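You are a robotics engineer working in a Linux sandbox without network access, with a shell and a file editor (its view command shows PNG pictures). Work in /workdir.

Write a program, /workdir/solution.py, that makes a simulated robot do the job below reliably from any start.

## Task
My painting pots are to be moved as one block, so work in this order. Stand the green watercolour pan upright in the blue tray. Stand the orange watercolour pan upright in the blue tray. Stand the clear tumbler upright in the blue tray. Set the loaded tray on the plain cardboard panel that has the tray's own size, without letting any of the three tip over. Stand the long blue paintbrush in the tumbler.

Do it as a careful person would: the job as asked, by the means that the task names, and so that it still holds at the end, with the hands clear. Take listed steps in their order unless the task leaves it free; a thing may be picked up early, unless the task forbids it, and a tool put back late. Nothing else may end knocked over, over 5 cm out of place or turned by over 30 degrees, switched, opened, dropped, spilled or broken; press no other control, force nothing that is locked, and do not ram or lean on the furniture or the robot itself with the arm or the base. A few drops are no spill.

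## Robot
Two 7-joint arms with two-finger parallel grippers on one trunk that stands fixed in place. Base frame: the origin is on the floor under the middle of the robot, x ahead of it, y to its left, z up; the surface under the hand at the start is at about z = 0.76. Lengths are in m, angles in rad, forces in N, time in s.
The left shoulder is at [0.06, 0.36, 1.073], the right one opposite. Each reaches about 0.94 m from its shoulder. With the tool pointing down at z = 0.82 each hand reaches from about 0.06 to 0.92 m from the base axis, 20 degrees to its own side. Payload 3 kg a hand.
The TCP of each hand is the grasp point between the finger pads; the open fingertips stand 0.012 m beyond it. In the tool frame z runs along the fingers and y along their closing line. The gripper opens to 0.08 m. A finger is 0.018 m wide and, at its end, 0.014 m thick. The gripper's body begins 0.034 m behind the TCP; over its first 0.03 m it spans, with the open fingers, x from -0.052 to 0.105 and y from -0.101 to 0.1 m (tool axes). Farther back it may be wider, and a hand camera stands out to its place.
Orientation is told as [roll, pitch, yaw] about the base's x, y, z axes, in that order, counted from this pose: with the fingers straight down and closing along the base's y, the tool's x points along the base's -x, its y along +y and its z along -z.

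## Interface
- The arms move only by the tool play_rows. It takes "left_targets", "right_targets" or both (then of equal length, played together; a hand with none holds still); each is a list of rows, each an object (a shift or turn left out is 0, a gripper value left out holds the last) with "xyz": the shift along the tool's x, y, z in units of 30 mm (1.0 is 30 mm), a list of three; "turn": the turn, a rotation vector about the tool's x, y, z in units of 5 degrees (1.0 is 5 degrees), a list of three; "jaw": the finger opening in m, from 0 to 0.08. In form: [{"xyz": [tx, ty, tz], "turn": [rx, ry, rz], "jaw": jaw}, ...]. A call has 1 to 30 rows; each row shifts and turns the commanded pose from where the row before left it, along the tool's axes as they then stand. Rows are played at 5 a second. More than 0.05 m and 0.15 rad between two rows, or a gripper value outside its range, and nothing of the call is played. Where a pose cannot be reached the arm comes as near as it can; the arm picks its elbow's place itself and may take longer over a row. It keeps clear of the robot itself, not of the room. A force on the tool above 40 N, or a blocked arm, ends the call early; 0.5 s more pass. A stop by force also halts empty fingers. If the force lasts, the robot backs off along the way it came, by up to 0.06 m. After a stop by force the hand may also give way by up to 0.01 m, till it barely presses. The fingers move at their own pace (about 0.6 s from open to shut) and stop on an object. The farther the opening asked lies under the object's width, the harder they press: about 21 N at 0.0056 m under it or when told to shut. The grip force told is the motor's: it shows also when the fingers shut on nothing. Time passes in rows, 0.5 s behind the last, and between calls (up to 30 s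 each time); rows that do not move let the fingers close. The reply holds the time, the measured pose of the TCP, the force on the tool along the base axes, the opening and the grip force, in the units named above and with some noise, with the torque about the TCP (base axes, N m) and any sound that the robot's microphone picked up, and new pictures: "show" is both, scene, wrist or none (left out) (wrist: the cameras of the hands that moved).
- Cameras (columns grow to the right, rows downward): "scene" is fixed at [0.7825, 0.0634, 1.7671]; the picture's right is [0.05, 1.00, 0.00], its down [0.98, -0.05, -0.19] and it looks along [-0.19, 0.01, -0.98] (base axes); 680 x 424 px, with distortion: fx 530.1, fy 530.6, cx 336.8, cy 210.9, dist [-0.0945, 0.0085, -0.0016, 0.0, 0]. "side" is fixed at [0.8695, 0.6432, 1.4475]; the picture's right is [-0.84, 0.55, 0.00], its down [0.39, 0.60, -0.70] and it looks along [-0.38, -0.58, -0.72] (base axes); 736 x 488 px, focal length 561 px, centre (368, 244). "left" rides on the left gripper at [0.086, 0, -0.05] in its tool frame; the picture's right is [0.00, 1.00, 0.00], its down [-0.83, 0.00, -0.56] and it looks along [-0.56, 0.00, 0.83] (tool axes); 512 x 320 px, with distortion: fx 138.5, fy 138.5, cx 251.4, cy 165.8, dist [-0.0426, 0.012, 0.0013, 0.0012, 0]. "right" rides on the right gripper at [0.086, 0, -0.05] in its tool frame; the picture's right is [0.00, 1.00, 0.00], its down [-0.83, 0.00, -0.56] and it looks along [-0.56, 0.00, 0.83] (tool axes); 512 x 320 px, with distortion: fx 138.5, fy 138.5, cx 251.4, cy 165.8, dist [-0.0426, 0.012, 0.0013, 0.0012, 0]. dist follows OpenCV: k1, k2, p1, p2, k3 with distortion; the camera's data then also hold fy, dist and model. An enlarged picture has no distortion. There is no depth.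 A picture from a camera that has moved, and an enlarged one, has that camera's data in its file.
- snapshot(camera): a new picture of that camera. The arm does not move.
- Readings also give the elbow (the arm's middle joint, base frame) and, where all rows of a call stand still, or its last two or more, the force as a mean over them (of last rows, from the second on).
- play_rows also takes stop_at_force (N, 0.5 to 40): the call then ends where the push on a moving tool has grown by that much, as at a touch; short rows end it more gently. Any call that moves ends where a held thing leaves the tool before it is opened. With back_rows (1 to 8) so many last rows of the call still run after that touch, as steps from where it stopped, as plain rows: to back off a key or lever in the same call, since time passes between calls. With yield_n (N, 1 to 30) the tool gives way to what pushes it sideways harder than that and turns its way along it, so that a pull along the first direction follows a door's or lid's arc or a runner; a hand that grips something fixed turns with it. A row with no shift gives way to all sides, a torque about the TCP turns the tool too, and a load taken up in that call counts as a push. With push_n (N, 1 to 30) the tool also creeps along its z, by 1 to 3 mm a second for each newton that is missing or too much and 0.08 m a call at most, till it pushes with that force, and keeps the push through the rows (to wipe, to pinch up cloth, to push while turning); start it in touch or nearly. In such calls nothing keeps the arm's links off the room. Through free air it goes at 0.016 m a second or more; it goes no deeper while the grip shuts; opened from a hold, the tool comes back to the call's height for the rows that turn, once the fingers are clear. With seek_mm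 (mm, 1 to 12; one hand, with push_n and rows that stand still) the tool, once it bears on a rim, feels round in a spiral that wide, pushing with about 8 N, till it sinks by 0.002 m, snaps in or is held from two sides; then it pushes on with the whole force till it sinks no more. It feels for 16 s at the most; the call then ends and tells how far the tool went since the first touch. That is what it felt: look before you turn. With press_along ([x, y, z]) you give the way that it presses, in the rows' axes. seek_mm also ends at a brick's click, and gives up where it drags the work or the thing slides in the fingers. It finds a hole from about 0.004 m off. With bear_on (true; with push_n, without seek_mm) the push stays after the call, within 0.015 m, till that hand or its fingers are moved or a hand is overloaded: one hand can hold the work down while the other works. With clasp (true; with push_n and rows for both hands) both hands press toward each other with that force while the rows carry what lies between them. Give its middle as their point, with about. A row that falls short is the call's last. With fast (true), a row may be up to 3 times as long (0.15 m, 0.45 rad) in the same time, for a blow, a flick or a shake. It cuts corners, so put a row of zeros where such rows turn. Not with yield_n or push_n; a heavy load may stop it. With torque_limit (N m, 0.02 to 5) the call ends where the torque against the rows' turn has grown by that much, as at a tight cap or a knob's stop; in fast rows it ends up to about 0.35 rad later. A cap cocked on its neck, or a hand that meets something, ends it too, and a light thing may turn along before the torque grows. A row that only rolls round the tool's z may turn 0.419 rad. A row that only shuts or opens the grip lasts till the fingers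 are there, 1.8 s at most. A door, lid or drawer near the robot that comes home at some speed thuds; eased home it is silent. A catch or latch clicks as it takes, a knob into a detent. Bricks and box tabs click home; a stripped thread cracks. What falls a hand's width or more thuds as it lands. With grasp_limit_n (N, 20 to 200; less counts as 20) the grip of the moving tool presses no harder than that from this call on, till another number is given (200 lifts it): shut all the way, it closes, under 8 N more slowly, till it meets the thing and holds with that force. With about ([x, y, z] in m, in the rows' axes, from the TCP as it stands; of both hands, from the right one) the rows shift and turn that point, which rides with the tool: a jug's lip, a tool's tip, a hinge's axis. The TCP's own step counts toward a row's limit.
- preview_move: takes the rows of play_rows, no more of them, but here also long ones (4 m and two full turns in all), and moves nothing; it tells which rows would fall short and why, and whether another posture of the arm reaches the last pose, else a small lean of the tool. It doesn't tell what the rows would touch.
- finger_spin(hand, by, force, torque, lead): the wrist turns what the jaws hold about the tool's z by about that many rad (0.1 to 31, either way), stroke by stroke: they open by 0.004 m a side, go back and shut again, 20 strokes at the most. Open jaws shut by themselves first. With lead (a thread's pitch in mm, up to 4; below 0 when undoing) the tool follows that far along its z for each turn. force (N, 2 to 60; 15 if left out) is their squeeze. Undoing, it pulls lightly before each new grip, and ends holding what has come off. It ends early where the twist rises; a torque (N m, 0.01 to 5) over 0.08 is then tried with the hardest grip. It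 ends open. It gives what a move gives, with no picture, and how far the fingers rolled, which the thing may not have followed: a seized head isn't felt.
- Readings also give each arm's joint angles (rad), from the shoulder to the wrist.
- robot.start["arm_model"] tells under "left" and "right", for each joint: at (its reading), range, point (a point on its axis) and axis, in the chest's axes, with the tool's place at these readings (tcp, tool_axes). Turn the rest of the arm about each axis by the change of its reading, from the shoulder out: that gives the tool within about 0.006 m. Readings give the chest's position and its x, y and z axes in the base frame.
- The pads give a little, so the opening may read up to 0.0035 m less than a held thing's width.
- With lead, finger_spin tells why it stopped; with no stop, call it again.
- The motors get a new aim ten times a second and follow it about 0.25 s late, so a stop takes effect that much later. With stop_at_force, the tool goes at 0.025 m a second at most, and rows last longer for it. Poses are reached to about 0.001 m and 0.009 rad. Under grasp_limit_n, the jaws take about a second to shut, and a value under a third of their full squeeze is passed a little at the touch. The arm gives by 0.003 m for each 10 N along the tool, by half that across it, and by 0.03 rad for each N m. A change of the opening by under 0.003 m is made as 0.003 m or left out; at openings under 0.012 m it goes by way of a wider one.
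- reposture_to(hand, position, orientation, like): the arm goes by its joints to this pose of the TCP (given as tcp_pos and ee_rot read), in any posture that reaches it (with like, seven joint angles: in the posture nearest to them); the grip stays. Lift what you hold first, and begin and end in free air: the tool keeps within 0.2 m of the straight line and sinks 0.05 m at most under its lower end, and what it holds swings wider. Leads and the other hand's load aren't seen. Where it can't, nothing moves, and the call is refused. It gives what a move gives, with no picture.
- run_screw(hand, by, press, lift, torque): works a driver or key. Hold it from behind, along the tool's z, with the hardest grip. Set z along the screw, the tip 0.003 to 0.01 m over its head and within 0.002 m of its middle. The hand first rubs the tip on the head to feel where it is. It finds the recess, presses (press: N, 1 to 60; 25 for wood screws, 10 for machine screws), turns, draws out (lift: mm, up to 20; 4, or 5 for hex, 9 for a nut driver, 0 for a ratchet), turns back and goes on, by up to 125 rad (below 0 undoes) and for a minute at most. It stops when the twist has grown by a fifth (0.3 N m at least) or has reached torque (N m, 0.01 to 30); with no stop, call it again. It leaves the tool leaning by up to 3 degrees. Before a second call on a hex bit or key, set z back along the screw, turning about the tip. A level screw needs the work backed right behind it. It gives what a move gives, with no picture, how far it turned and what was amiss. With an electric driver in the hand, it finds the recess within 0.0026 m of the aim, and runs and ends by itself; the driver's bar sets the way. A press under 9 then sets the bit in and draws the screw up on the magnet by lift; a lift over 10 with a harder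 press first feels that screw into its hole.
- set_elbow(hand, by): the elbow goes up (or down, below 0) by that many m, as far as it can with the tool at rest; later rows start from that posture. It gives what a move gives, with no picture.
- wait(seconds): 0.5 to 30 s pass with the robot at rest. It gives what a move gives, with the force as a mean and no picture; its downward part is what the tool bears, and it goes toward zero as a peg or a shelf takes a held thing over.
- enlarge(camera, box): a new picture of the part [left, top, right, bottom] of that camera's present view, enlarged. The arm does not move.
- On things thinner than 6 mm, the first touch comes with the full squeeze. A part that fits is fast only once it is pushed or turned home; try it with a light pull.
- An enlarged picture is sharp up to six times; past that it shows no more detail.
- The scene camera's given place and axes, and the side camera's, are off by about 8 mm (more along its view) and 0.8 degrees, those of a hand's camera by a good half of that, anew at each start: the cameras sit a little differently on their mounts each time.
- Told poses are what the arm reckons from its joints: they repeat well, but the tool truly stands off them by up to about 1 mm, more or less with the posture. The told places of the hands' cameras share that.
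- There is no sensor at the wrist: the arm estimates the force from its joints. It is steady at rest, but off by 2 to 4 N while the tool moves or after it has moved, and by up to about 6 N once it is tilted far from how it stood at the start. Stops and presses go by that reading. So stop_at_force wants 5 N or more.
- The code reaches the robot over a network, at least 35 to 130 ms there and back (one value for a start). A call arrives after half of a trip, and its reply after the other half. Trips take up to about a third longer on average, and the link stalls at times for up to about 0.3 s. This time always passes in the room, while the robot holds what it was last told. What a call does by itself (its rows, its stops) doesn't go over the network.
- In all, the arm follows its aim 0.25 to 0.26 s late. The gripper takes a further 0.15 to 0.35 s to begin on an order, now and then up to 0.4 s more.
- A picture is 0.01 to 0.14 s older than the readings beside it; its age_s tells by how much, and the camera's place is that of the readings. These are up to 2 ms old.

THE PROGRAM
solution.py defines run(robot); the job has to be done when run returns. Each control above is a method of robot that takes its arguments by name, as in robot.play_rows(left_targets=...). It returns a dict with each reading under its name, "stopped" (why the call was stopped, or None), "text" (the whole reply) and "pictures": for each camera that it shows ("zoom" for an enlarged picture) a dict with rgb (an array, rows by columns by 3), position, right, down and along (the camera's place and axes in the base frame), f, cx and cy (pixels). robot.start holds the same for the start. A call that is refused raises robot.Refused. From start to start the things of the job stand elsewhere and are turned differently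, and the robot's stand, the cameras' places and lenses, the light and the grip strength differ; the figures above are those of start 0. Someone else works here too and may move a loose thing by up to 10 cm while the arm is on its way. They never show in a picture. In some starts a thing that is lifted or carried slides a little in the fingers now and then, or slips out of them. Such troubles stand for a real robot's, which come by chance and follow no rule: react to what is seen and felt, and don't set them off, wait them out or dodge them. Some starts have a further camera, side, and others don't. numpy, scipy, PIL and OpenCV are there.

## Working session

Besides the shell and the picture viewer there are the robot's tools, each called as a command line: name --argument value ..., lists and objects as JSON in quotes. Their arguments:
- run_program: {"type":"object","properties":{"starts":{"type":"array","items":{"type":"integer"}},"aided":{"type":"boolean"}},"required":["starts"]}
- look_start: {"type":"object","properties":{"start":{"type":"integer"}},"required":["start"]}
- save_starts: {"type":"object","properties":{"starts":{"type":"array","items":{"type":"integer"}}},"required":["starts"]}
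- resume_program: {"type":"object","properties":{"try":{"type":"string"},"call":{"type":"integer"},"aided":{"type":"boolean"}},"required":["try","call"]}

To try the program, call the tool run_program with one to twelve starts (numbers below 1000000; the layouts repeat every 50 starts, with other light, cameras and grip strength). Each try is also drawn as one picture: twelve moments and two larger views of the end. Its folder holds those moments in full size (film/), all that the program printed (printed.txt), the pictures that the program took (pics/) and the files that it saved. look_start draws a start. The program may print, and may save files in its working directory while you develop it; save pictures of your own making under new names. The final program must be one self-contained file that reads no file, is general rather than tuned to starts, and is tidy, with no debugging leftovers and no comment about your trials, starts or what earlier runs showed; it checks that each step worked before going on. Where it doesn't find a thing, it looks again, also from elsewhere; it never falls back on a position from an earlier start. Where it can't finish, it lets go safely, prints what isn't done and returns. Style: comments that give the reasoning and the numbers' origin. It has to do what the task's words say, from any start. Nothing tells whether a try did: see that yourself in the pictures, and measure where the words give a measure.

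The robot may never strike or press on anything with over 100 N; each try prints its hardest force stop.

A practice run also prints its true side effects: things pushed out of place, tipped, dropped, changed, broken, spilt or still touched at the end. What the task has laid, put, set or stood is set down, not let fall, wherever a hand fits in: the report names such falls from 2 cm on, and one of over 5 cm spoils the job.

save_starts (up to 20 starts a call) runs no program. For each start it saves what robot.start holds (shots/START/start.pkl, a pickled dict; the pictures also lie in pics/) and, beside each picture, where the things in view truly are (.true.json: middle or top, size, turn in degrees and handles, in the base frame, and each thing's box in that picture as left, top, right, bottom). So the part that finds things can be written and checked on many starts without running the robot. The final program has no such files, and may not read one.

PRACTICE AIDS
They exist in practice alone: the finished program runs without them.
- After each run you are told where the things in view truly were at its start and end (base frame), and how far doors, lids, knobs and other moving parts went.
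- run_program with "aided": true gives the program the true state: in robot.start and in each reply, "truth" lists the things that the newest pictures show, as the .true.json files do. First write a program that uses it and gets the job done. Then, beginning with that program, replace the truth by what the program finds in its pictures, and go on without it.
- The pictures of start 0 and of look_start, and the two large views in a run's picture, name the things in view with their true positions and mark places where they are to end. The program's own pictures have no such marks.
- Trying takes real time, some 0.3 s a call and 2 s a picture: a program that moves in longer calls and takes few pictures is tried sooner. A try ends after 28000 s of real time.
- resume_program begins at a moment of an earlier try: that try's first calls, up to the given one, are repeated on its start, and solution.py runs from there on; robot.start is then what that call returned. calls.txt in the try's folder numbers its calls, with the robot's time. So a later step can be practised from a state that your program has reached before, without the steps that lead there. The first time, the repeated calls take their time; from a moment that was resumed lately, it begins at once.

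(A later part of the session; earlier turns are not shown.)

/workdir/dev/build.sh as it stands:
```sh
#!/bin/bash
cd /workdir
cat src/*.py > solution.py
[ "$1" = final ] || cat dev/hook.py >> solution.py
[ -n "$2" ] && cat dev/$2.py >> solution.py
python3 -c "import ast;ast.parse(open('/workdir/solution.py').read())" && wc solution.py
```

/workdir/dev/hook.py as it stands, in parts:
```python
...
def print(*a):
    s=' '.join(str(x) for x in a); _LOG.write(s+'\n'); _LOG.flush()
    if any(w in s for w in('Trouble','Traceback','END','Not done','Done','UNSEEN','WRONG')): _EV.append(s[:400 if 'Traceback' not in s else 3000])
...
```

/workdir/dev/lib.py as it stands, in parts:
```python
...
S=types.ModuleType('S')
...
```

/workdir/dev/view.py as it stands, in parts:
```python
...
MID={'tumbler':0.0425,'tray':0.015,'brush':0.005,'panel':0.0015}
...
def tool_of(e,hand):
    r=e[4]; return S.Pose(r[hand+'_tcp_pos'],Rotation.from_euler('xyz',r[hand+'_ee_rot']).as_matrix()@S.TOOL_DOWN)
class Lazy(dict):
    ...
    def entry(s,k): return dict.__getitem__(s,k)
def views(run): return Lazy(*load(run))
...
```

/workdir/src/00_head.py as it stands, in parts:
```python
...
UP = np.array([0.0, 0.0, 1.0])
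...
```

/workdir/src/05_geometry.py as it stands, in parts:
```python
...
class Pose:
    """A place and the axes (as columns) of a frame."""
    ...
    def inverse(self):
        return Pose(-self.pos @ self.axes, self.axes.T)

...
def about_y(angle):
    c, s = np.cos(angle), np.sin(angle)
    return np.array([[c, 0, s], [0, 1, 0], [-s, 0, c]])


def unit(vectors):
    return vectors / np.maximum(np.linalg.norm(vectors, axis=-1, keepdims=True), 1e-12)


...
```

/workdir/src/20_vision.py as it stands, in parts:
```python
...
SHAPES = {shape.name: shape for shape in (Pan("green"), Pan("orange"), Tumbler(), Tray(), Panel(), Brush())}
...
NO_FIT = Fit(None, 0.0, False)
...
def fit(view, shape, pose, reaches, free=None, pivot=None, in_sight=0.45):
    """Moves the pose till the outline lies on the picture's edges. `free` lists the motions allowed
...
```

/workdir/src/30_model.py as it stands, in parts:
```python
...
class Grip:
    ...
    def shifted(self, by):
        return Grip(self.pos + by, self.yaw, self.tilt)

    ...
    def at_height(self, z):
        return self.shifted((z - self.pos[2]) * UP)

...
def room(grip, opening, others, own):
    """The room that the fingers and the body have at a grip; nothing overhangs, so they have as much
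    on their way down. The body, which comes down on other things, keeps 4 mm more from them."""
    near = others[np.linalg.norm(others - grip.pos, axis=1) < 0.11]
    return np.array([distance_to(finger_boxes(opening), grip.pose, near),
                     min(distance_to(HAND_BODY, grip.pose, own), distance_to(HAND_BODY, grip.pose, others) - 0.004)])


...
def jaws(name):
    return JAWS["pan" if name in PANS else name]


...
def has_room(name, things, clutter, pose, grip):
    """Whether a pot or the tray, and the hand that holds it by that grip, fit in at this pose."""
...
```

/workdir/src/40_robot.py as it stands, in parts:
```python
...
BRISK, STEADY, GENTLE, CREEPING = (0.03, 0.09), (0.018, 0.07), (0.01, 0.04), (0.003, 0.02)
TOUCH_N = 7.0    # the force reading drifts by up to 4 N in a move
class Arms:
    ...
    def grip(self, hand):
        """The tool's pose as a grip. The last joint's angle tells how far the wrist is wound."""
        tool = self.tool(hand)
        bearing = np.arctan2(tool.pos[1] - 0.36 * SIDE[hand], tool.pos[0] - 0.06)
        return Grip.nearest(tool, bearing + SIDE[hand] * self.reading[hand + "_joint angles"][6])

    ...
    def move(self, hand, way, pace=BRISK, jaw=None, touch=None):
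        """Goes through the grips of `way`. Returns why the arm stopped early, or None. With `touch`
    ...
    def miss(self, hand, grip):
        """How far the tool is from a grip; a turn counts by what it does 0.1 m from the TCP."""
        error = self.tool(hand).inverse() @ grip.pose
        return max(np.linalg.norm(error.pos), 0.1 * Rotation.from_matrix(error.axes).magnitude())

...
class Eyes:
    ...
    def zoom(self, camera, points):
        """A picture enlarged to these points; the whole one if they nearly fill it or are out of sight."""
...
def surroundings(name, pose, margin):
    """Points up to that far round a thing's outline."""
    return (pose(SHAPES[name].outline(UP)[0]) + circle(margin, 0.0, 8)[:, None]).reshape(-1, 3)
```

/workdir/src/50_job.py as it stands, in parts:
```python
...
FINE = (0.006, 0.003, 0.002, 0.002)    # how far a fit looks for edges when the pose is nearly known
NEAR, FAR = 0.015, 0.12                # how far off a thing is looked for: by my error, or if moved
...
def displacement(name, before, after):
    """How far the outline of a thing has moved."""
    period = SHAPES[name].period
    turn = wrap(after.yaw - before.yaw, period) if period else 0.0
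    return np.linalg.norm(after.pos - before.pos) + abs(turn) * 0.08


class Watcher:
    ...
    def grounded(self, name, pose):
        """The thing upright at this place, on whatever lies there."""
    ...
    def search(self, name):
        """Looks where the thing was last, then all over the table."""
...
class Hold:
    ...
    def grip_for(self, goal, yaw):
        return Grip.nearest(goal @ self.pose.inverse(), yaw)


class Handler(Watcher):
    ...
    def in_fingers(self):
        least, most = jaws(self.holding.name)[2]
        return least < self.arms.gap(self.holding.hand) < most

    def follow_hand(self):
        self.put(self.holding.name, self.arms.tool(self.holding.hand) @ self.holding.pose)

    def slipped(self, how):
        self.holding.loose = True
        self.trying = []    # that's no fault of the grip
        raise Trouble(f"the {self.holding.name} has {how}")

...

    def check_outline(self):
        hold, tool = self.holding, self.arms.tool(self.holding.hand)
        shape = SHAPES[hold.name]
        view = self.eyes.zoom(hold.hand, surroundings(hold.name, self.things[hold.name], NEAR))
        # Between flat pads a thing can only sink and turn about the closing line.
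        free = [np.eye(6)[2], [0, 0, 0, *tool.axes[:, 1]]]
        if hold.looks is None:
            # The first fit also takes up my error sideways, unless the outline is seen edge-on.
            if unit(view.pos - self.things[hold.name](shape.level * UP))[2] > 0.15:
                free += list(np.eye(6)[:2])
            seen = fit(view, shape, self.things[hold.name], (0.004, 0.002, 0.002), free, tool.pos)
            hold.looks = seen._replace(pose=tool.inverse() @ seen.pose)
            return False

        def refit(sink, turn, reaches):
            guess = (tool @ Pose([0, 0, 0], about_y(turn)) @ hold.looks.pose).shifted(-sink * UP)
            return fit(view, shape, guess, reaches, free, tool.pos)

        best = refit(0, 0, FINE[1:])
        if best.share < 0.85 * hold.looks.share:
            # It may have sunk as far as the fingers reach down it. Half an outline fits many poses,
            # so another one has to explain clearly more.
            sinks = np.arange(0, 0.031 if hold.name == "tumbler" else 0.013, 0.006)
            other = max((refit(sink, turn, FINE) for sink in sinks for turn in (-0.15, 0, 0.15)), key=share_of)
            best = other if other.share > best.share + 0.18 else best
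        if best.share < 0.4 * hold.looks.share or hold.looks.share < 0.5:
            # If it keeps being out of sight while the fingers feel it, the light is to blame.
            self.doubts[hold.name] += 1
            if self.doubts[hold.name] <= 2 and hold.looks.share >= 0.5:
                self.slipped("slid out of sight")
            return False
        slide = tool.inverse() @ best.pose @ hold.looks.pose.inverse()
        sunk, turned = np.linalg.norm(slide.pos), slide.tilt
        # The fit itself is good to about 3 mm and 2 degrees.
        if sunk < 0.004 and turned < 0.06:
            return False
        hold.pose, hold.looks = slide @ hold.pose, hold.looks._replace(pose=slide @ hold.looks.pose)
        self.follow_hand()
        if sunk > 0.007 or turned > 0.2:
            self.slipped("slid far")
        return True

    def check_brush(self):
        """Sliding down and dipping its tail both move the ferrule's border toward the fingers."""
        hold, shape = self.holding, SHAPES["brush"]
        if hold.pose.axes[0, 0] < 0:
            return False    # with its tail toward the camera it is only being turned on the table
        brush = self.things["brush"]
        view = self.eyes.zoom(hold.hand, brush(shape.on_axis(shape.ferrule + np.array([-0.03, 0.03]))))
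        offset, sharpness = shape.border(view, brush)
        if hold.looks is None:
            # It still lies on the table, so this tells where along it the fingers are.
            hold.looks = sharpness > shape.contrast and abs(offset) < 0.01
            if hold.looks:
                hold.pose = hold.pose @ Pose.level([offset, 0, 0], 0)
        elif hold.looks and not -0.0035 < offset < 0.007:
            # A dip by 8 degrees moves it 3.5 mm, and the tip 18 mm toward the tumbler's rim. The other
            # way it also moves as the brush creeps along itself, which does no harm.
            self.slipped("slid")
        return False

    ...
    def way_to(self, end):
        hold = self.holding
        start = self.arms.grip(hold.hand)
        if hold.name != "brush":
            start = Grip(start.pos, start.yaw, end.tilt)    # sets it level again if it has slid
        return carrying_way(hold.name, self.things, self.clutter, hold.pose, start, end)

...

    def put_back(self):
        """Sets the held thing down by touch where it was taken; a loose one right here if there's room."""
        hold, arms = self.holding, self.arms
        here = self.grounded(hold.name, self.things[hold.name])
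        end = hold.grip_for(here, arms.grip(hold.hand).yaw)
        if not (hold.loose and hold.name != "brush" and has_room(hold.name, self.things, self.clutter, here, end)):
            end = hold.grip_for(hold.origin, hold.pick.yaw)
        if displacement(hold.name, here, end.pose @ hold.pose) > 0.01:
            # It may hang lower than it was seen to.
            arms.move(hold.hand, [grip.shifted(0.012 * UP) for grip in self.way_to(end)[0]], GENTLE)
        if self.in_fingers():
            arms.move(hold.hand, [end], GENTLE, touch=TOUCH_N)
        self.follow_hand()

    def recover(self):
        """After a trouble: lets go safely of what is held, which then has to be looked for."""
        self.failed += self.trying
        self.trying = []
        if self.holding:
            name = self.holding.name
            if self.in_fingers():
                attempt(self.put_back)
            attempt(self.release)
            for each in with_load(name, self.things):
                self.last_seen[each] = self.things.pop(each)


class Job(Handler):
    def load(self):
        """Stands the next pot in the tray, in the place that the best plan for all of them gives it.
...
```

View /workdir/dev/v.png

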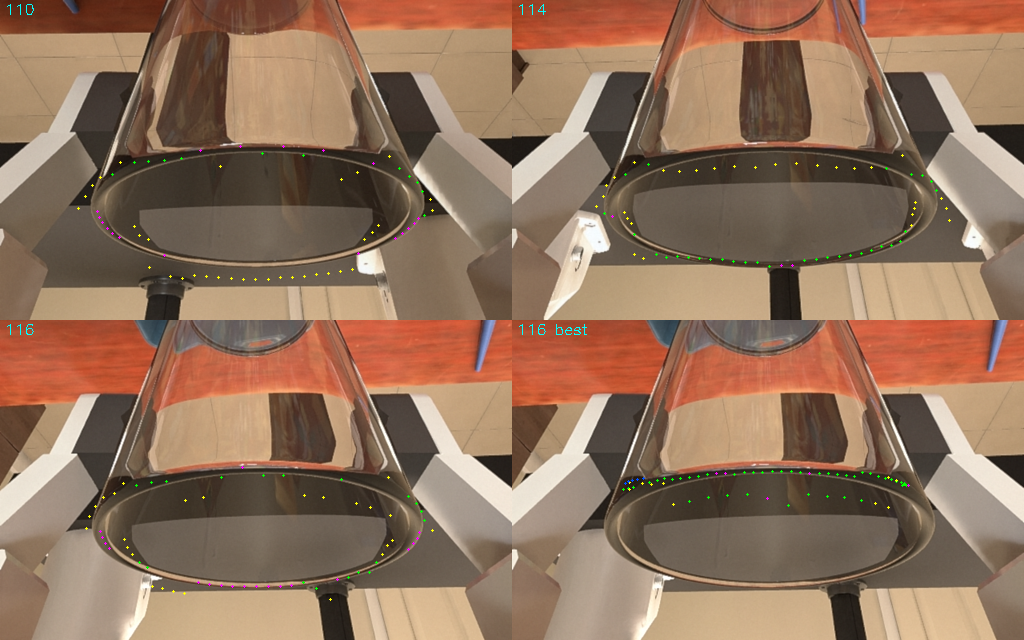

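```bash
cd /workdir; grep -h "held \(green\|orange\|tumbler\)" runs/0{1[5-9],2}*/dev.txt | python3 -c "
import sys,re,collections
c=collections.defaultdict(collections.Counter)
for l in sys.stdin:
    m=re.search(r'held (\w+).*tilt (\d+)',l); c['pan' if m[1]!='tumbler' else m[1]][int(m[2])]+=1
for k,v in c.items(): print(k,sorted(v.items()))"
python - <<'E'
p='src/50_job.py'; s=open(p).read()
a=s.index("    def check_outline(self):"); b=s.index("    def check_brush(self):")
s=s[:a]+'''    def check_outline(self):
        hold, tool = self.holding, self.arms.tool(self.holding.hand)
        shape, pose = SHAPES[hold.name], self.things[hold.name]
        view = self.eyes.zoom(hold.hand, surroundings(hold.name, pose, NEAR))
        sinking, pivoting = np.eye(6)[2], [0, 0, 0, *tool.axes[:, 1]]
        if hold.looks is None:
            # The first fit also takes up my error sideways, unless the outline is seen edge-on.
            sideways = np.eye(6)[:2] if unit(view.pos - pose(shape.level * UP))[2] > 0.15 else []
            seen = fit(view, shape, pose, (0.004, 0.002, 0.002), [sinking, pivoting, *sideways], tool.pos)
            hold.looks = seen._replace(pose=tool.inverse() @ seen.pose)
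            return False
        # A pot hangs under the pads, so it can only sink, as far as the fingers reach down it. The tray
        # can also turn about the closing line, till its end meets the table: by 0.25 rad at most.
        free, turns = ([sinking, pivoting], (-0.15, 0, 0.15)) if hold.name == "tray" else ([sinking], (0,))
        sinks = np.arange(0, 0.031 if hold.name == "tumbler" else 0.013, 0.006)

        def refit(sink, turn, reaches):
            """A fit whose pose is the slide in the tool's frame."""
            guess = (tool @ Pose([0, 0, 0], about_y(turn)) @ hold.looks.pose).shifted(-sink * UP)
            found = fit(view, shape, guess, reaches, free, tool.pos)
            found = found._replace(pose=tool.inverse() @ found.pose @ hold.looks.pose.inverse())
            return found if found.pose.tilt < 0.25 else NO_FIT

        best = refit(0, 0, FINE[1:])
        if best.share < 0.85 * hold.looks.share:
            # Half an outline fits many poses, so another one has to explain clearly more.
            other = max((refit(sink, turn, FINE) for sink in sinks for turn in turns), key=share_of)
            best = other if other.share > best.share + 0.18 else best
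        if best.share < 0.4 * hold.looks.share or hold.looks.share < 0.5:
            # If it keeps being out of sight while the fingers feel it, the light is to blame.
            self.doubts[hold.name] += 1
            if self.doubts[hold.name] <= 2 and hold.looks.share >= 0.5:
                self.slipped("slid out of sight")
            return False
        slide = best.pose
        sunk, turned = np.linalg.norm(slide.pos), slide.tilt
        # The fit itself is good to about 3 mm and 2 degrees.
        if sunk < 0.004 and turned < 0.06:
            return False
        hold.pose, hold.looks = slide @ hold.pose, hold.looks._replace(pose=slide @ hold.looks.pose)
        self.follow_hand()
        if sunk > 0.007 or turned > 0.2:
            self.slipped("slid far")
        return True

'''+s[b:]
a=s.index("    def put_back(self):"); b=s.index("    def recover(self):")
s=s[:a]+'''    def put_back(self):
        """Sets the held thing down where it was taken; a loose one right here if there's room. How it
        hangs isn't sure now, so the hand goes down by touch, as far as it was when it took hold."""
        hold, arms = self.holding, self.arms
        here = spot = self.grounded(hold.name, self.things[hold.name])
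        end = hold.grip_for(here, arms.grip(hold.hand).yaw)
        if not (hold.loose and hold.name != "brush" and has_room(hold.name, self.things, self.clutter, here, end)):
            spot, end = hold.origin, hold.grip_for(hold.origin, hold.pick.yaw)
        if displacement(hold.name, here, spot) > 0.01:
            arms.move(hold.hand, [grip.shifted(0.012 * UP) for grip in self.way_to(end)[0]], GENTLE)
        end = end.at_height(hold.pick.pos[2] + spot.pos[2] - hold.origin.pos[2])
        # The force reading's drift may pass for one touch, but hardly for two in a row.
        for _ in range(2):
            if self.in_fingers() and arms.miss(hold.hand, end) > 0.002:
                arms.move(hold.hand, [end], GENTLE, touch=TOUCH_N)
        self.follow_hand()

'''+s[b:]
open(p,'w').write(s)
E
cat > dev/t27.py <<'E'
import sys,glob,os,types,collections; sys.path.insert(0,'/workdir/dev')
from view import *
N=collections.Counter()
for d in sorted(sum((glob.glob('/workdir/runs/'+p) for p in sys.argv[1:]),[])):
    run=os.path.basename(d); V=views(run); seen={s[0] for s in pickle.load(open(d+'/sights.pkl','rb'))}; out=[]; job=None; name=None
    for n in list(V.keys()):
        e=V.entry(n); h=e[5].get('holding')
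        if not h or h[0]!=name: job=None
        if not h or h[0]=='brush' or n in seen: continue
        name=h[0]; v,e=V[n]; tool=tool_of(e,h[1]); t=e[3][name]
        lo,hi=S.jaws(name)[2]
        if not lo<e[4][h[1]+'_finger_gap']<hi: continue
        if job is None:
            job=S.Job.__new__(S.Job); job.doubts=collections.Counter(); job.things={}
            job.holding=types.SimpleNamespace(name=name,hand=h[1],pose=S.Pose(h[2],h[3]),looks=None,loose=False)
        job.arms=types.SimpleNamespace(tool=lambda h:tool); job.eyes=types.SimpleNamespace(zoom=lambda *a:v)
        job.things={name:tool@job.holding.pose}; mid=MID.get(name,0.009)
        before=(t['centre'][2]-job.things[name](mid*S.UP)[2])*1000
        try: r=job.check_outline()
        except S.Trouble as tr: r=str(tr).split('has ')[1]
        err=(t['centre'][2]-job.things[name](mid*S.UP)[2])*1000; N[name]+=1
        if name=='tray' and abs(err)<4 and (r is False or abs(before)>2): continue
        if r or abs(err)>4 or job.holding.looks.share<0.5: out.append(f"{n} {name[:3]}:{r} {before:.0f}>{err:.0f} t{t['tilt']}"+' blind'*int(job.holding.looks.share<0.5))
    if out: print(run[:3],run[-3:],*out,sep=' | ',flush=True)
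print(N)
E
python dev/t27.py '018*' '019*' '020*' '024*' > /tmp/a.txt & python dev/t27.py '021*' '022*' '023*' > /tmp/b.txt; wait; cat /tmp/a.txt /tmp/b.txt
```

```text
pan [(0, 785), (1, 172), (2, 7), (3, 6), (4, 7)]
tumbler [(0, 339), (1, 109), (4, 5), (17, 1)]
018 | 112 | 144 tra:True -2>-0 t4 | 146 tra:True -2>-1 t8
019 | 125 | 48 gre:slid far -9>1 t1
024 | 212 | 90 tum:False 0>0 t0 blind | 92 tum:False -1>-1 t0 blind | 94 tum:False -0>-0 t0 blind | 96 tum:False -0>-0 t0 blind
024 | 213 | 79 ora:slid far -9>-1 t1
024 | 216 | 104 tra:True -1>1 t4
Counter({'tray': 310, 'green pan': 166, 'orange pan': 165, 'tumbler': 158})
021 | 150 | 95 tum:slid far -31>0 t0
022 | 173 | 128 ora:slid far -8>0 t3
023 | 202 | 28 gre:True -5>0 t4
023 | 205 | 63 ora:slid out of sight -43>-43 t0
Counter({'tray': 230, 'green pan': 145, 'orange pan': 135, 'tumbler': 130})
```

```bash
cd /workdir; cat > dev/x_alarm.py <<'E'
def EXPERIMENT(job):
    random.seed(time.time()); left={n:random.randint(1,4) for n in ('green pan','orange pan','tumbler','tray','brush')}
    real=Job.check_hold
    def fake(self):
        first=self.holding.looks is None
        r=real(self); n=self.holding.name
        if not first:
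            left[n]-=1
            if left[n]==0:
                sink=random.uniform(0,0.025 if n=='tumbler' else 0.012)*(n!='brush'); turn=random.uniform(-0.15,0.15)*(n=='tray')
                h=self.holding; tool=self.arms.tool(h.hand)
                h.pose=tool.inverse()@(tool@Pose([0,0,0],about_y(turn))@h.pose).shifted(-sink*UP); self.follow_hand()
                self.slipped(f'FAKE {sink*1000:.0f} {turn:.2f}')
        return r
    Job.check_hold=fake
    job.run()
E
dev/build.sh dev x_alarm
```

```text
  1957  12135 100401 solution.py
```

run_program --starts '[261,222,224,225,226,227,229,251]' --aided true

```text
start 261: the program ran to its end; ended at 441 s after 276 calls; force stops 0; side effects: none; picture: runs/025_start261/film.png
truly, at the start (base frame, m): green watercolour pan middle [0.533, 0.369, 0.769], turned -86.0 degrees; parts tray top [0.603, 0.115, 0.764], turned -173.0 degrees; orange watercolour pan middle [0.58, 0.253, 0.769], turned -88.0 degrees; tumbler middle [0.482, -0.135, 0.802], turned 137.0 degrees; parts tray middle [0.603, 0.115, 0.775], turned -173.0 degrees; cardboard panel top [0.594, -0.411, 0.763], turned -22.0 degrees; art brush middle [0.568, -0.037, 0.765], turned 11.0 degrees; water glass top [0.482, -0.135, 0.772], turned 137.0 degrees; glue rod middle [0.777, -0.295, 0.763], turned -92.0 degrees; cardboard panel middle [0.594, -0.411, 0.761], turned -22.0 degrees; glue rod middle [0.779, -0.32, 0.763], turned -89.0 degrees; short craft stick middle [0.805, -0.215, 0.761], turned 0.0 degrees; short bamboo peg middle [0.8, -0.245, 0.762], turned -8.0 degrees; springy stick end middle [0.819, -0.215, 0.761], turned to -0.0 degrees (shut 0.0, open 12.0); sanding block middle [0.745, -0.47, 0.775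], turned -88.0 degrees; glue rod middle [0.877, -0.416, 0.844], turned 86.0 degrees
truly, at the end (base frame, m): green watercolour pan middle [0.635, -0.433, 0.776], turned -120.0 degrees; parts tray top [0.594, -0.411, 0.767], turned 158.0 degrees; orange watercolour pan middle [0.607, -0.395, 0.776], turned -121.0 degrees; tumbler middle [0.555, -0.41, 0.809], turned 118.0 degrees; parts tray middle [0.594, -0.411, 0.778], turned 158.0 degrees; cardboard panel top [0.594, -0.411, 0.763], turned -22.0 degrees; art brush middle [0.537, -0.443, 0.873], turned -119.0 degrees; water glass top [0.555, -0.41, 0.779], turned 118.0 degrees; cardboard panel middle [0.594, -0.411, 0.761], turned -22.0 degrees
truly, parts that move: springy stick end turns from 0 (shut) to 12 (open) degrees: -0 at the start, -0 to -0 on the way, -0 at the end; front note roller turns from 0 (shut) to 360 (open) degrees: 0 at the start, 0 to 0 on the way, 0 at the end; confirm push button slides from 0 (shut) to 2 (open) mm: -0 at the start, -0 to -0 on the way, -0 at the end; glue gun trigger slides from 0 (shut) to 9 (open) mm: -0 at the start, -0 to -0 on the way, -0 at the end
      [234] UNSEEN SLIDE brush [-0.4 -0.1  0.1] tilt 15
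Trouble: the brush has FAKE 0 -0.00
      [261] UNSEEN SLIDE brush [-1.7  0.2 -0.6] tilt 16
      [264] UNSEEN SLIDE brush [-1.4 -0.7 -0.3] tilt 16
Done.
END calls 276 pics 110 clock 441.0 cpu 39

start 222: the program ran to its end; ended at 477 s after 288 calls; force stops 0; side effects: none; picture: runs/025_start222/film.png
truly, at the start (base frame, m): green watercolour pan middle [0.594, 0.229, 0.769], turned -90.0 degrees; parts tray top [0.603, 0.004, 0.764], turned -7.0 degrees; orange watercolour pan middle [0.66, 0.348, 0.769], turned 177.0 degrees; tumbler middle [0.57, -0.115, 0.802], turned 24.0 degrees; parts tray middle [0.603, 0.004, 0.775], turned -7.0 degrees; cardboard panel top [0.518, -0.324, 0.763], turned 34.0 degrees; art brush middle [0.466, 0.153, 0.765], turned -88.0 degrees; water glass top [0.57, -0.115, 0.772], turned 24.0 degrees; cardboard panel middle [0.518, -0.324, 0.761], turned 34.0 degrees; cardboard trimming middle [0.728, -0.02, 0.761], turned -82.0 degrees; cardboard cash card middle [0.765, 0.175, 0.761], turned -82.0 degrees; cardboard cash card middle [0.75, 0.285, 0.761], turned -95.0 degrees; short craft stick middle [0.805, -0.215, 0.761], turned 0.0 degrees; cardboard trimming middle [0.735, 0.055, 0.761], turned -102.0 degrees; cardboard trimming middle [0.77, 0.085, 0.761], turned -55.0 degrees; glue rod middle [0.777, -0.295, 0.763], turned -92.0 degrees
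truly, at the end (base frame, m): green watercolour pan middle [0.559, -0.3, 0.776], turned -44.0 degrees; parts tray top [0.518, -0.324, 0.767], turned 34.0 degrees; orange watercolour pan middle [0.51, -0.305, 0.776], turned -135.0 degrees; tumbler middle [0.492, -0.355, 0.809], turned 66.0 degrees; parts tray middle [0.518, -0.324, 0.778], turned 34.0 degrees; cardboard panel top [0.518, -0.324, 0.763], turned 34.0 degrees; art brush middle [0.494, -0.393, 0.873], turned -87.0 degrees; water glass top [0.492, -0.355, 0.779], turned 66.0 degrees; cardboard panel middle [0.518, -0.324, 0.761], turned 34.0 degrees
truly, parts that move: front note roller turns from 0 (shut) to 360 (open) degrees: 0 at the start, 0 to 0 on the way, 0 at the end; confirm push button slides from 0 (shut) to 2 (open) mm: -0 at the start, -0 to -0 on the way, -0 at the end; springy stick end turns from 0 (shut) to 12 (open) degrees: -0 at the start, -0 to -0 on the way, -0 at the end; note flap turns from 0 (shut) to 140 (open) degrees: -0 at the start, -0 to -0 on the way, -0 at the end
Trouble: the tumbler has left the fingers
Trouble: the tray has FAKE 7 0.15
Trouble: the brush has FAKE 0 0.00
Trouble: the brush has slid
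Done.
END calls 288 pics 109 clock 476.9 cpu 40

start 224: the program ran to its end; ended at 336 s after 197 calls; force stops 0; side effects: none; picture: runs/025_start224/film.png
truly, at the start (base frame, m): green watercolour pan middle [0.596, 0.371, 0.769], turned -7.0 degrees; parts tray top [0.704, 0.094, 0.764], turned -55.0 degrees; orange watercolour pan middle [0.66, 0.259, 0.769], turned -179.0 degrees; tumbler middle [0.695, -0.125, 0.802], turned -151.0 degrees; parts tray middle [0.704, 0.094, 0.775], turned -55.0 degrees; cardboard panel top [0.658, -0.318, 0.763], turned 122.0 degrees; art brush middle [0.59, 0.009, 0.765], turned 88.0 degrees; water glass top [0.695, -0.125, 0.772], turned -151.0 degrees; cardboard panel middle [0.658, -0.318, 0.761], turned 122.0 degrees; short craft stick middle [0.905, -0.215, 0.761], turned 0.0 degrees; glue rod middle [0.877, -0.295, 0.763], turned -92.0 degrees; cardboard cash card middle [0.85, 0.285, 0.761], turned -95.0 degrees; cardboard trimming middle [0.828, -0.02, 0.761], turned -82.0 degrees; glue rod middle [0.879, -0.32, 0.763], turned -89.0 degrees; short bamboo peg middle [0.9, -0.245, 0.762], turned -8.0 degrees; cardboard strip middle [0.855, 0.39, 0.761], turned -2.0 degrees
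truly, at the end (base frame, m): green watercolour pan middle [0.681, -0.36, 0.776], turned -5.0 degrees; parts tray top [0.659, -0.319, 0.767], turned -58.0 degrees; orange watercolour pan middle [0.681, -0.311, 0.776], turned -173.0 degrees; tumbler middle [0.627, -0.294, 0.809], turned -147.0 degrees; parts tray middle [0.659, -0.319, 0.778], turned -58.0 degrees; cardboard panel top [0.658, -0.318, 0.763], turned 122.0 degrees; art brush middle [0.664, -0.307, 0.873], turned -18.0 degrees; water glass top [0.627, -0.294, 0.779], turned -147.0 degrees; cardboard panel middle [0.658, -0.318, 0.761], turned 122.0 degrees
truly, parts that move: springy stick end turns from 0 (shut) to 12 (open) degrees: -0 at the start, -0 to -0 on the way, -0 at the end; front note roller turns from 0 (shut) to 360 (open) degrees: 0 at the start, 0 to 0 on the way, 0 at the end
Trouble: the green pan has FAKE 0 -0.00
Trouble: the tray has FAKE 0 0.14
      [162] UNSEEN SLIDE brush [ 3.2 -0.7  3.5] tilt 1
Trouble: the brush has FAKE 0 0.00
Done.
END calls 197 pics 79 clock 336.2 cpu 25

start 225: the program ran to its end; ended at 369 s after 248 calls; force stops 0; side effects: none; picture: runs/025_start225/film.png
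truly, at the start (base frame, m): green watercolour pan middle [0.658, 0.236, 0.769], turned -171.0 degrees; parts tray top [0.677, 0.058, 0.764], turned -172.0 degrees; orange watercolour pan middle [0.58, 0.28, 0.769], turned -90.0 degrees; tumbler middle [0.692, -0.119, 0.802], turned 117.0 degrees; parts tray middle [0.677, 0.058, 0.775], turned -172.0 degrees; cardboard panel top [0.632, -0.424, 0.763], turned 180.0 degrees; art brush middle [0.513, -0.07, 0.765], turned -78.0 degrees; water glass top [0.692, -0.119, 0.772], turned 117.0 degrees; cardboard panel middle [0.632, -0.424, 0.761], turned 180.0 degrees; cardboard cash card middle [0.8, 0.285, 0.761], turned -95.0 degrees; cardboard strip middle [0.805, 0.39, 0.761], turned -2.0 degrees; cardboard trimming middle [0.778, -0.02, 0.761], turned -82.0 degrees; short craft stick middle [0.855, -0.215, 0.761], turned 0.0 degrees; glue rod middle [0.827, -0.295, 0.763], turned -92.0 degrees; cardboard cash card middle [0.815, 0.175, 0.761], turned -82.0 degrees; short bamboo peg middle [0.85, -0.245, 0.762], turned -8.0 degrees
truly, at the end (base frame, m): green watercolour pan middle [0.639, -0.402, 0.776], turned -1.0 degrees; parts tray top [0.632, -0.424, 0.767], turned 0.0 degrees; orange watercolour pan middle [0.679, -0.429, 0.776], turned 78.0 degrees; tumbler middle [0.594, -0.435, 0.809], turned -76.0 degrees; parts tray middle [0.632, -0.424, 0.778], turned 0.0 degrees; cardboard panel top [0.632, -0.424, 0.763], turned 180.0 degrees; art brush middle [0.603, -0.472, 0.873], turned -76.0 degrees; water glass top [0.594, -0.435, 0.779], turned -76.0 degrees; cardboard panel middle [0.632, -0.424, 0.761], turned 180.0 degrees
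truly, parts that move: front note roller turns from 0 (shut) to 360 (open) degrees: 0 at the start, 0 to 0 on the way, 0 at the end; springy stick end turns from 0 (shut) to 12 (open) degrees: -0 at the start, -0 to -0 on the way, -0 at the end
Trouble: the green pan has FAKE 10 -0.00
Trouble: the orange pan has FAKE 3 0.00
Trouble: the tray has FAKE 3 0.14
Trouble: the brush has FAKE 0 -0.00
Done.
END calls 248 pics 103 clock 368.9 cpu 31

start 226: the program ran to its end; ended at 343 s after 216 calls; force stops 0; side effects: none; picture: runs/025_start226/film.png
truly, at the start (base frame, m): green watercolour pan middle [0.64, 0.406, 0.769], turned -98.0 degrees; parts tray top [0.61, 0.076, 0.764], turned 4.0 degrees; orange watercolour pan middle [0.559, 0.198, 0.769], turned 89.0 degrees; tumbler middle [0.588, -0.083, 0.802], turned 153.0 degrees; parts tray middle [0.61, 0.076, 0.775], turned 4.0 degrees; cardboard panel top [0.619, -0.43, 0.763], turned -66.0 degrees; art brush middle [0.476, 0.029, 0.765], turned -109.0 degrees; water glass top [0.588, -0.083, 0.772], turned 153.0 degrees; cardboard panel middle [0.619, -0.43, 0.761], turned -66.0 degrees; short craft stick middle [0.805, -0.215, 0.761], turned 0.0 degrees; glue rod middle [0.777, -0.295, 0.763], turned -92.0 degrees; cardboard trimming middle [0.728, -0.02, 0.761], turned -82.0 degrees; short bamboo peg middle [0.8, -0.245, 0.762], turned -8.0 degrees; glue rod middle [0.779, -0.32, 0.763], turned -89.0 degrees; cardboard cash card middle [0.75, 0.285, 0.761], turned -95.0 degrees; springy stick end middle [0.819, -0.215, 0.761], turned to -0.0 degrees (shut 0.0, open 12.0)
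truly, at the end (base frame, m): green watercolour pan middle [0.633, -0.473, 0.776], turned -163.0 degrees; parts tray top [0.619, -0.431, 0.767], turned -66.0 degrees; orange watercolour pan middle [0.642, -0.426, 0.776], turned 22.0 degrees; tumbler middle [0.594, -0.401, 0.809], turned 87.0 degrees; parts tray middle [0.619, -0.431, 0.778], turned -66.0 degrees; cardboard panel top [0.619, -0.43, 0.763], turned -66.0 degrees; art brush middle [0.585, -0.438, 0.873], turned -105.0 degrees; water glass top [0.594, -0.401, 0.779], turned 87.0 degrees; cardboard panel middle [0.619, -0.43, 0.761], turned -66.0 degrees
truly, parts that move: springy stick end turns from 0 (shut) to 12 (open) degrees: -0 at the start, -0 to -0 on the way, -0 at the end; confirm push button slides from 0 (shut) to 2 (open) mm: -0 at the start, -0 to -0 on the way, -0 at the end; note flap turns from 0 (shut) to 140 (open) degrees: -0 at the start, -0 to -0 on the way, -0 at the end; glue gun switch slides from 0 (shut) to 7 (open) mm: -0 at the start, -0 to -0 on the way, -0 at the end; glue gun trigger slides from 0 (shut) to 9 (open) mm: -0 at the start, -0 to -0 on the way, -0 at the end
Trouble: the green pan has FAKE 4 0.00
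Trouble: the tumbler has FAKE 10 -0.00
Trouble: the tray has FAKE 3 -0.01
Trouble: the brush has FAKE 0 -0.00
Done.
END calls 216 pics 89 clock 342.5 cpu 37

start 227: the program ran to its end; ended at 337 s after 221 calls; force stops 0; side effects: none; picture: runs/025_start227/film.png
truly, at the start (base frame, m): green watercolour pan middle [0.761, 0.322, 0.769], turned -180.0 degrees; parts tray top [0.727, 0.025, 0.764], turned -13.0 degrees; orange watercolour pan middle [0.655, 0.285, 0.769], turned 180.0 degrees; tumbler middle [0.703, -0.124, 0.802], turned -178.0 degrees; parts tray middle [0.727, 0.025, 0.775], turned -13.0 degrees; cardboard panel top [0.728, -0.245, 0.763], turned 29.0 degrees; art brush middle [0.6, 0.0, 0.765], turned -90.0 degrees; water glass top [0.703, -0.124, 0.772], turned -178.0 degrees; cardboard panel middle [0.728, -0.245, 0.761], turned 29.0 degrees; cardboard cash card middle [0.85, 0.235, 0.761], turned -95.0 degrees; cardboard strip middle [0.855, 0.34, 0.761], turned -2.0 degrees; cardboard cash card middle [0.865, 0.125, 0.761], turned -82.0 degrees; glue rod middle [0.877, -0.345, 0.763], turned -92.0 degrees; short craft stick middle [0.905, -0.265, 0.761], turned 0.0 degrees; cardboard trimming middle [0.828, -0.07, 0.761], turned -82.0 degrees; glue rod middle [0.879, -0.37, 0.763], turned -89.0 degrees
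truly, at the end (base frame, m): green watercolour pan middle [0.762, -0.219, 0.776], turned 42.0 degrees; parts tray top [0.726, -0.245, 0.767], turned -151.0 degrees; orange watercolour pan middle [0.742, -0.261, 0.776], turned 40.0 degrees; tumbler middle [0.688, -0.253, 0.809], turned 45.0 degrees; parts tray middle [0.726, -0.245, 0.778], turned -151.0 degrees; cardboard panel top [0.728, -0.245, 0.763], turned 29.0 degrees; art brush middle [0.697, -0.29, 0.873], turned -76.0 degrees; water glass top [0.688, -0.253, 0.779], turned 45.0 degrees
truly, parts that move: springy stick end turns from 0 (shut) to 12 (open) degrees: -0 at the start, -0 to -0 on the way, -0 at the end; note flap turns from 0 (shut) to 140 (open) degrees: -0 at the start, -0 to -0 on the way, -0 at the end; confirm push button slides from 0 (shut) to 2 (open) mm: -0 at the start, -0 to -0 on the way, -0 at the end; front note roller turns from 0 (shut) to 360 (open) degrees: 0 at the start, 0 to 0 on the way, 0 at the end
      [207] UNSEEN SLIDE brush [ 0.7  0.  -0.8] tilt 70
      [209] UNSEEN SLIDE brush [ 0.5  0.2 -1. ] tilt 70
      [212] UNSEEN SLIDE brush [ 0.8 -1.  -0.3] tilt 16
      [215] UNSEEN SLIDE brush [ 1.5 -0.2  0.4] tilt 16
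Done.
END calls 221 pics 94 clock 337.3 cpu 38

start 229: the program ran to its end; ended at 360 s after 252 calls; force stops 0; side effects: none; picture: runs/025_start229/film.png
truly, at the start (base frame, m): green watercolour pan middle [0.632, 0.433, 0.769], turned 87.0 degrees; parts tray top [0.654, 0.226, 0.764], turned -88.0 degrees; orange watercolour pan middle [0.498, 0.525, 0.769], turned -173.0 degrees; tumbler middle [0.623, 0.008, 0.802], turned -102.0 degrees; parts tray middle [0.654, 0.226, 0.775], turned -88.0 degrees; cardboard panel top [0.57, -0.207, 0.763], turned -10.0 degrees; art brush middle [0.461, -0.013, 0.765], turned -81.0 degrees; water glass top [0.623, 0.008, 0.772], turned -102.0 degrees; cardboard trimming middle [0.728, 0.03, 0.761], turned -82.0 degrees; cardboard trimming middle [0.735, 0.105, 0.761], turned -102.0 degrees; confirm key middle [0.84, -0.021, 0.761], turned -61.0 degrees; cardboard keypad middle [0.839, 0.01, 0.761], turned -61.0 degrees; cardboard trimming middle [0.77, 0.135, 0.761], turned -55.0 degrees; short craft stick middle [0.805, -0.165, 0.761], turned 0.0 degrees; springy stick end middle [0.819, -0.165, 0.761], turned to -0.0 degrees (shut 0.0, open 12.0); short bamboo peg middle [0.8, -0.195, 0.762], turned -8.0 degrees
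truly, at the end (base frame, m): green watercolour pan middle [0.524, -0.203, 0.776], turned -19.0 degrees; parts tray top [0.571, -0.206, 0.767], turned 170.0 degrees; orange watercolour pan middle [0.567, -0.186, 0.776], turned -112.0 degrees; tumbler middle [0.605, -0.228, 0.809], turned 151.0 degrees; parts tray middle [0.571, -0.206, 0.778], turned 170.0 degrees; cardboard panel top [0.57, -0.207, 0.763], turned -10.0 degrees; art brush middle [0.615, -0.265, 0.873], turned -74.0 degrees; water glass top [0.605, -0.228, 0.779], turned 151.0 degrees
truly, parts that move: springy stick end turns from 0 (shut) to 12 (open) degrees: -0 at the start, -0 to -0 on the way, -0 at the end; confirm push button slides from 0 (shut) to 2 (open) mm: -0 at the start, -0 to -0 on the way, -0 at the end; note flap turns from 0 (shut) to 140 (open) degrees: -0 at the start, -0 to -0 on the way, -0 at the end; front note roller turns from 0 (shut) to 360 (open) degrees: 0 at the start, 0 to 0 on the way, 0 at the end
Trouble: the orange pan has FAKE 7 0.00
Trouble: the orange pan has left the fingers
Trouble: the tumbler has FAKE 18 -0.00
Trouble: the tray has FAKE 7 0.12
Done.
END calls 252 pics 102 clock 360.4 cpu 29

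start 251: the program ran to its end; ended at 432 s after 233 calls; force stops 0; side effects: none; picture: runs/025_start251/film.png
truly, at the start (base frame, m): green watercolour pan middle [0.568, 0.445, 0.769], turned -9.0 degrees; parts tray top [0.687, 0.17, 0.764], turned 15.0 degrees; orange watercolour pan middle [0.647, 0.335, 0.769], turned -180.0 degrees; tumbler middle [0.717, -0.099, 0.802], turned 45.0 degrees; parts tray middle [0.687, 0.17, 0.775], turned 15.0 degrees; cardboard panel top [0.586, -0.175, 0.763], turned 93.0 degrees; art brush middle [0.532, 0.188, 0.765], turned -79.0 degrees; water glass top [0.717, -0.099, 0.772], turned 45.0 degrees; cardboard panel middle [0.586, -0.175, 0.761], turned 93.0 degrees; cardboard trimming middle [0.778, -0.02, 0.761], turned -82.0 degrees; cardboard trimming middle [0.785, 0.055, 0.761], turned -102.0 degrees; short craft stick middle [0.855, -0.215, 0.761], turned 0.0 degrees; short bamboo peg middle [0.85, -0.245, 0.762], turned -8.0 degrees; glue rod middle [0.827, -0.295, 0.763], turned -92.0 degrees; springy stick end middle [0.869, -0.215, 0.761], turned to -0.0 degrees (shut 0.0, open 12.0); cardboard trimming middle [0.82, 0.085, 0.761], turned -55.0 degrees
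truly, at the end (base frame, m): green watercolour pan middle [0.588, -0.128, 0.776], turned -108.0 degrees; parts tray top [0.587, -0.175, 0.767], turned -87.0 degrees; orange watercolour pan middle [0.566, -0.169, 0.776], turned 82.0 degrees; tumbler middle [0.599, -0.212, 0.809], turned -66.0 degrees; parts tray middle [0.587, -0.175, 0.778], turned -87.0 degrees; cardboard panel top [0.586, -0.175, 0.763], turned 93.0 degrees; art brush middle [0.61, -0.249, 0.873], turned -73.0 degrees; water glass top [0.599, -0.212, 0.779], turned -66.0 degrees
truly, parts that move: springy stick end turns from 0 (shut) to 12 (open) degrees: -0 at the start, -0 to -0 on the way, -0 at the end; note flap turns from 0 (shut) to 140 (open) degrees: -0 at the start, -0 to -0 on the way, -0 at the end; front note roller turns from 0 (shut) to 360 (open) degrees: 0 at the start, 0 to 0 on the way, 0 at the end
Trouble: the green pan has FAKE 1 0.00
Trouble: the tumbler has FAKE 18 0.00
Trouble: the tray has FAKE 6 -0.13
Trouble: the brush has FAKE 0 0.00
Done.
END calls 233 pics 90 clock 431.9 cpu 48
```

```bash
cd /workdir; rm -rf bak/src_2300; cp -r src bak/src_2300; dev/build.sh final; grep -n "truth\|pickle\|open(" solution.py; tail -22 solution.py
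```

```text
 1825 11586 92577 solution.py
        if "brush" not in things or not is_standing(things["brush"]):
            steps.append(("standing the brush in the tumbler", self.stand_brush))
        return steps

    def run(self):
        tries = collections.Counter()
        while steps := self.open_steps():
            step, action = steps[0]
            tries[step] += 1
            if tries[step] > MOST_TRIES:
                break
            print("Now", step)
            if not attempt(action):
                self.recover()
                if step.startswith("finding"):
                    tries[step] += 3
        attempt(self.park, *HANDS)
        print("Not done: " + ", ".join(step for step, _ in steps) if steps else "Done.")


def run(robot):
    Job(robot).run()
```

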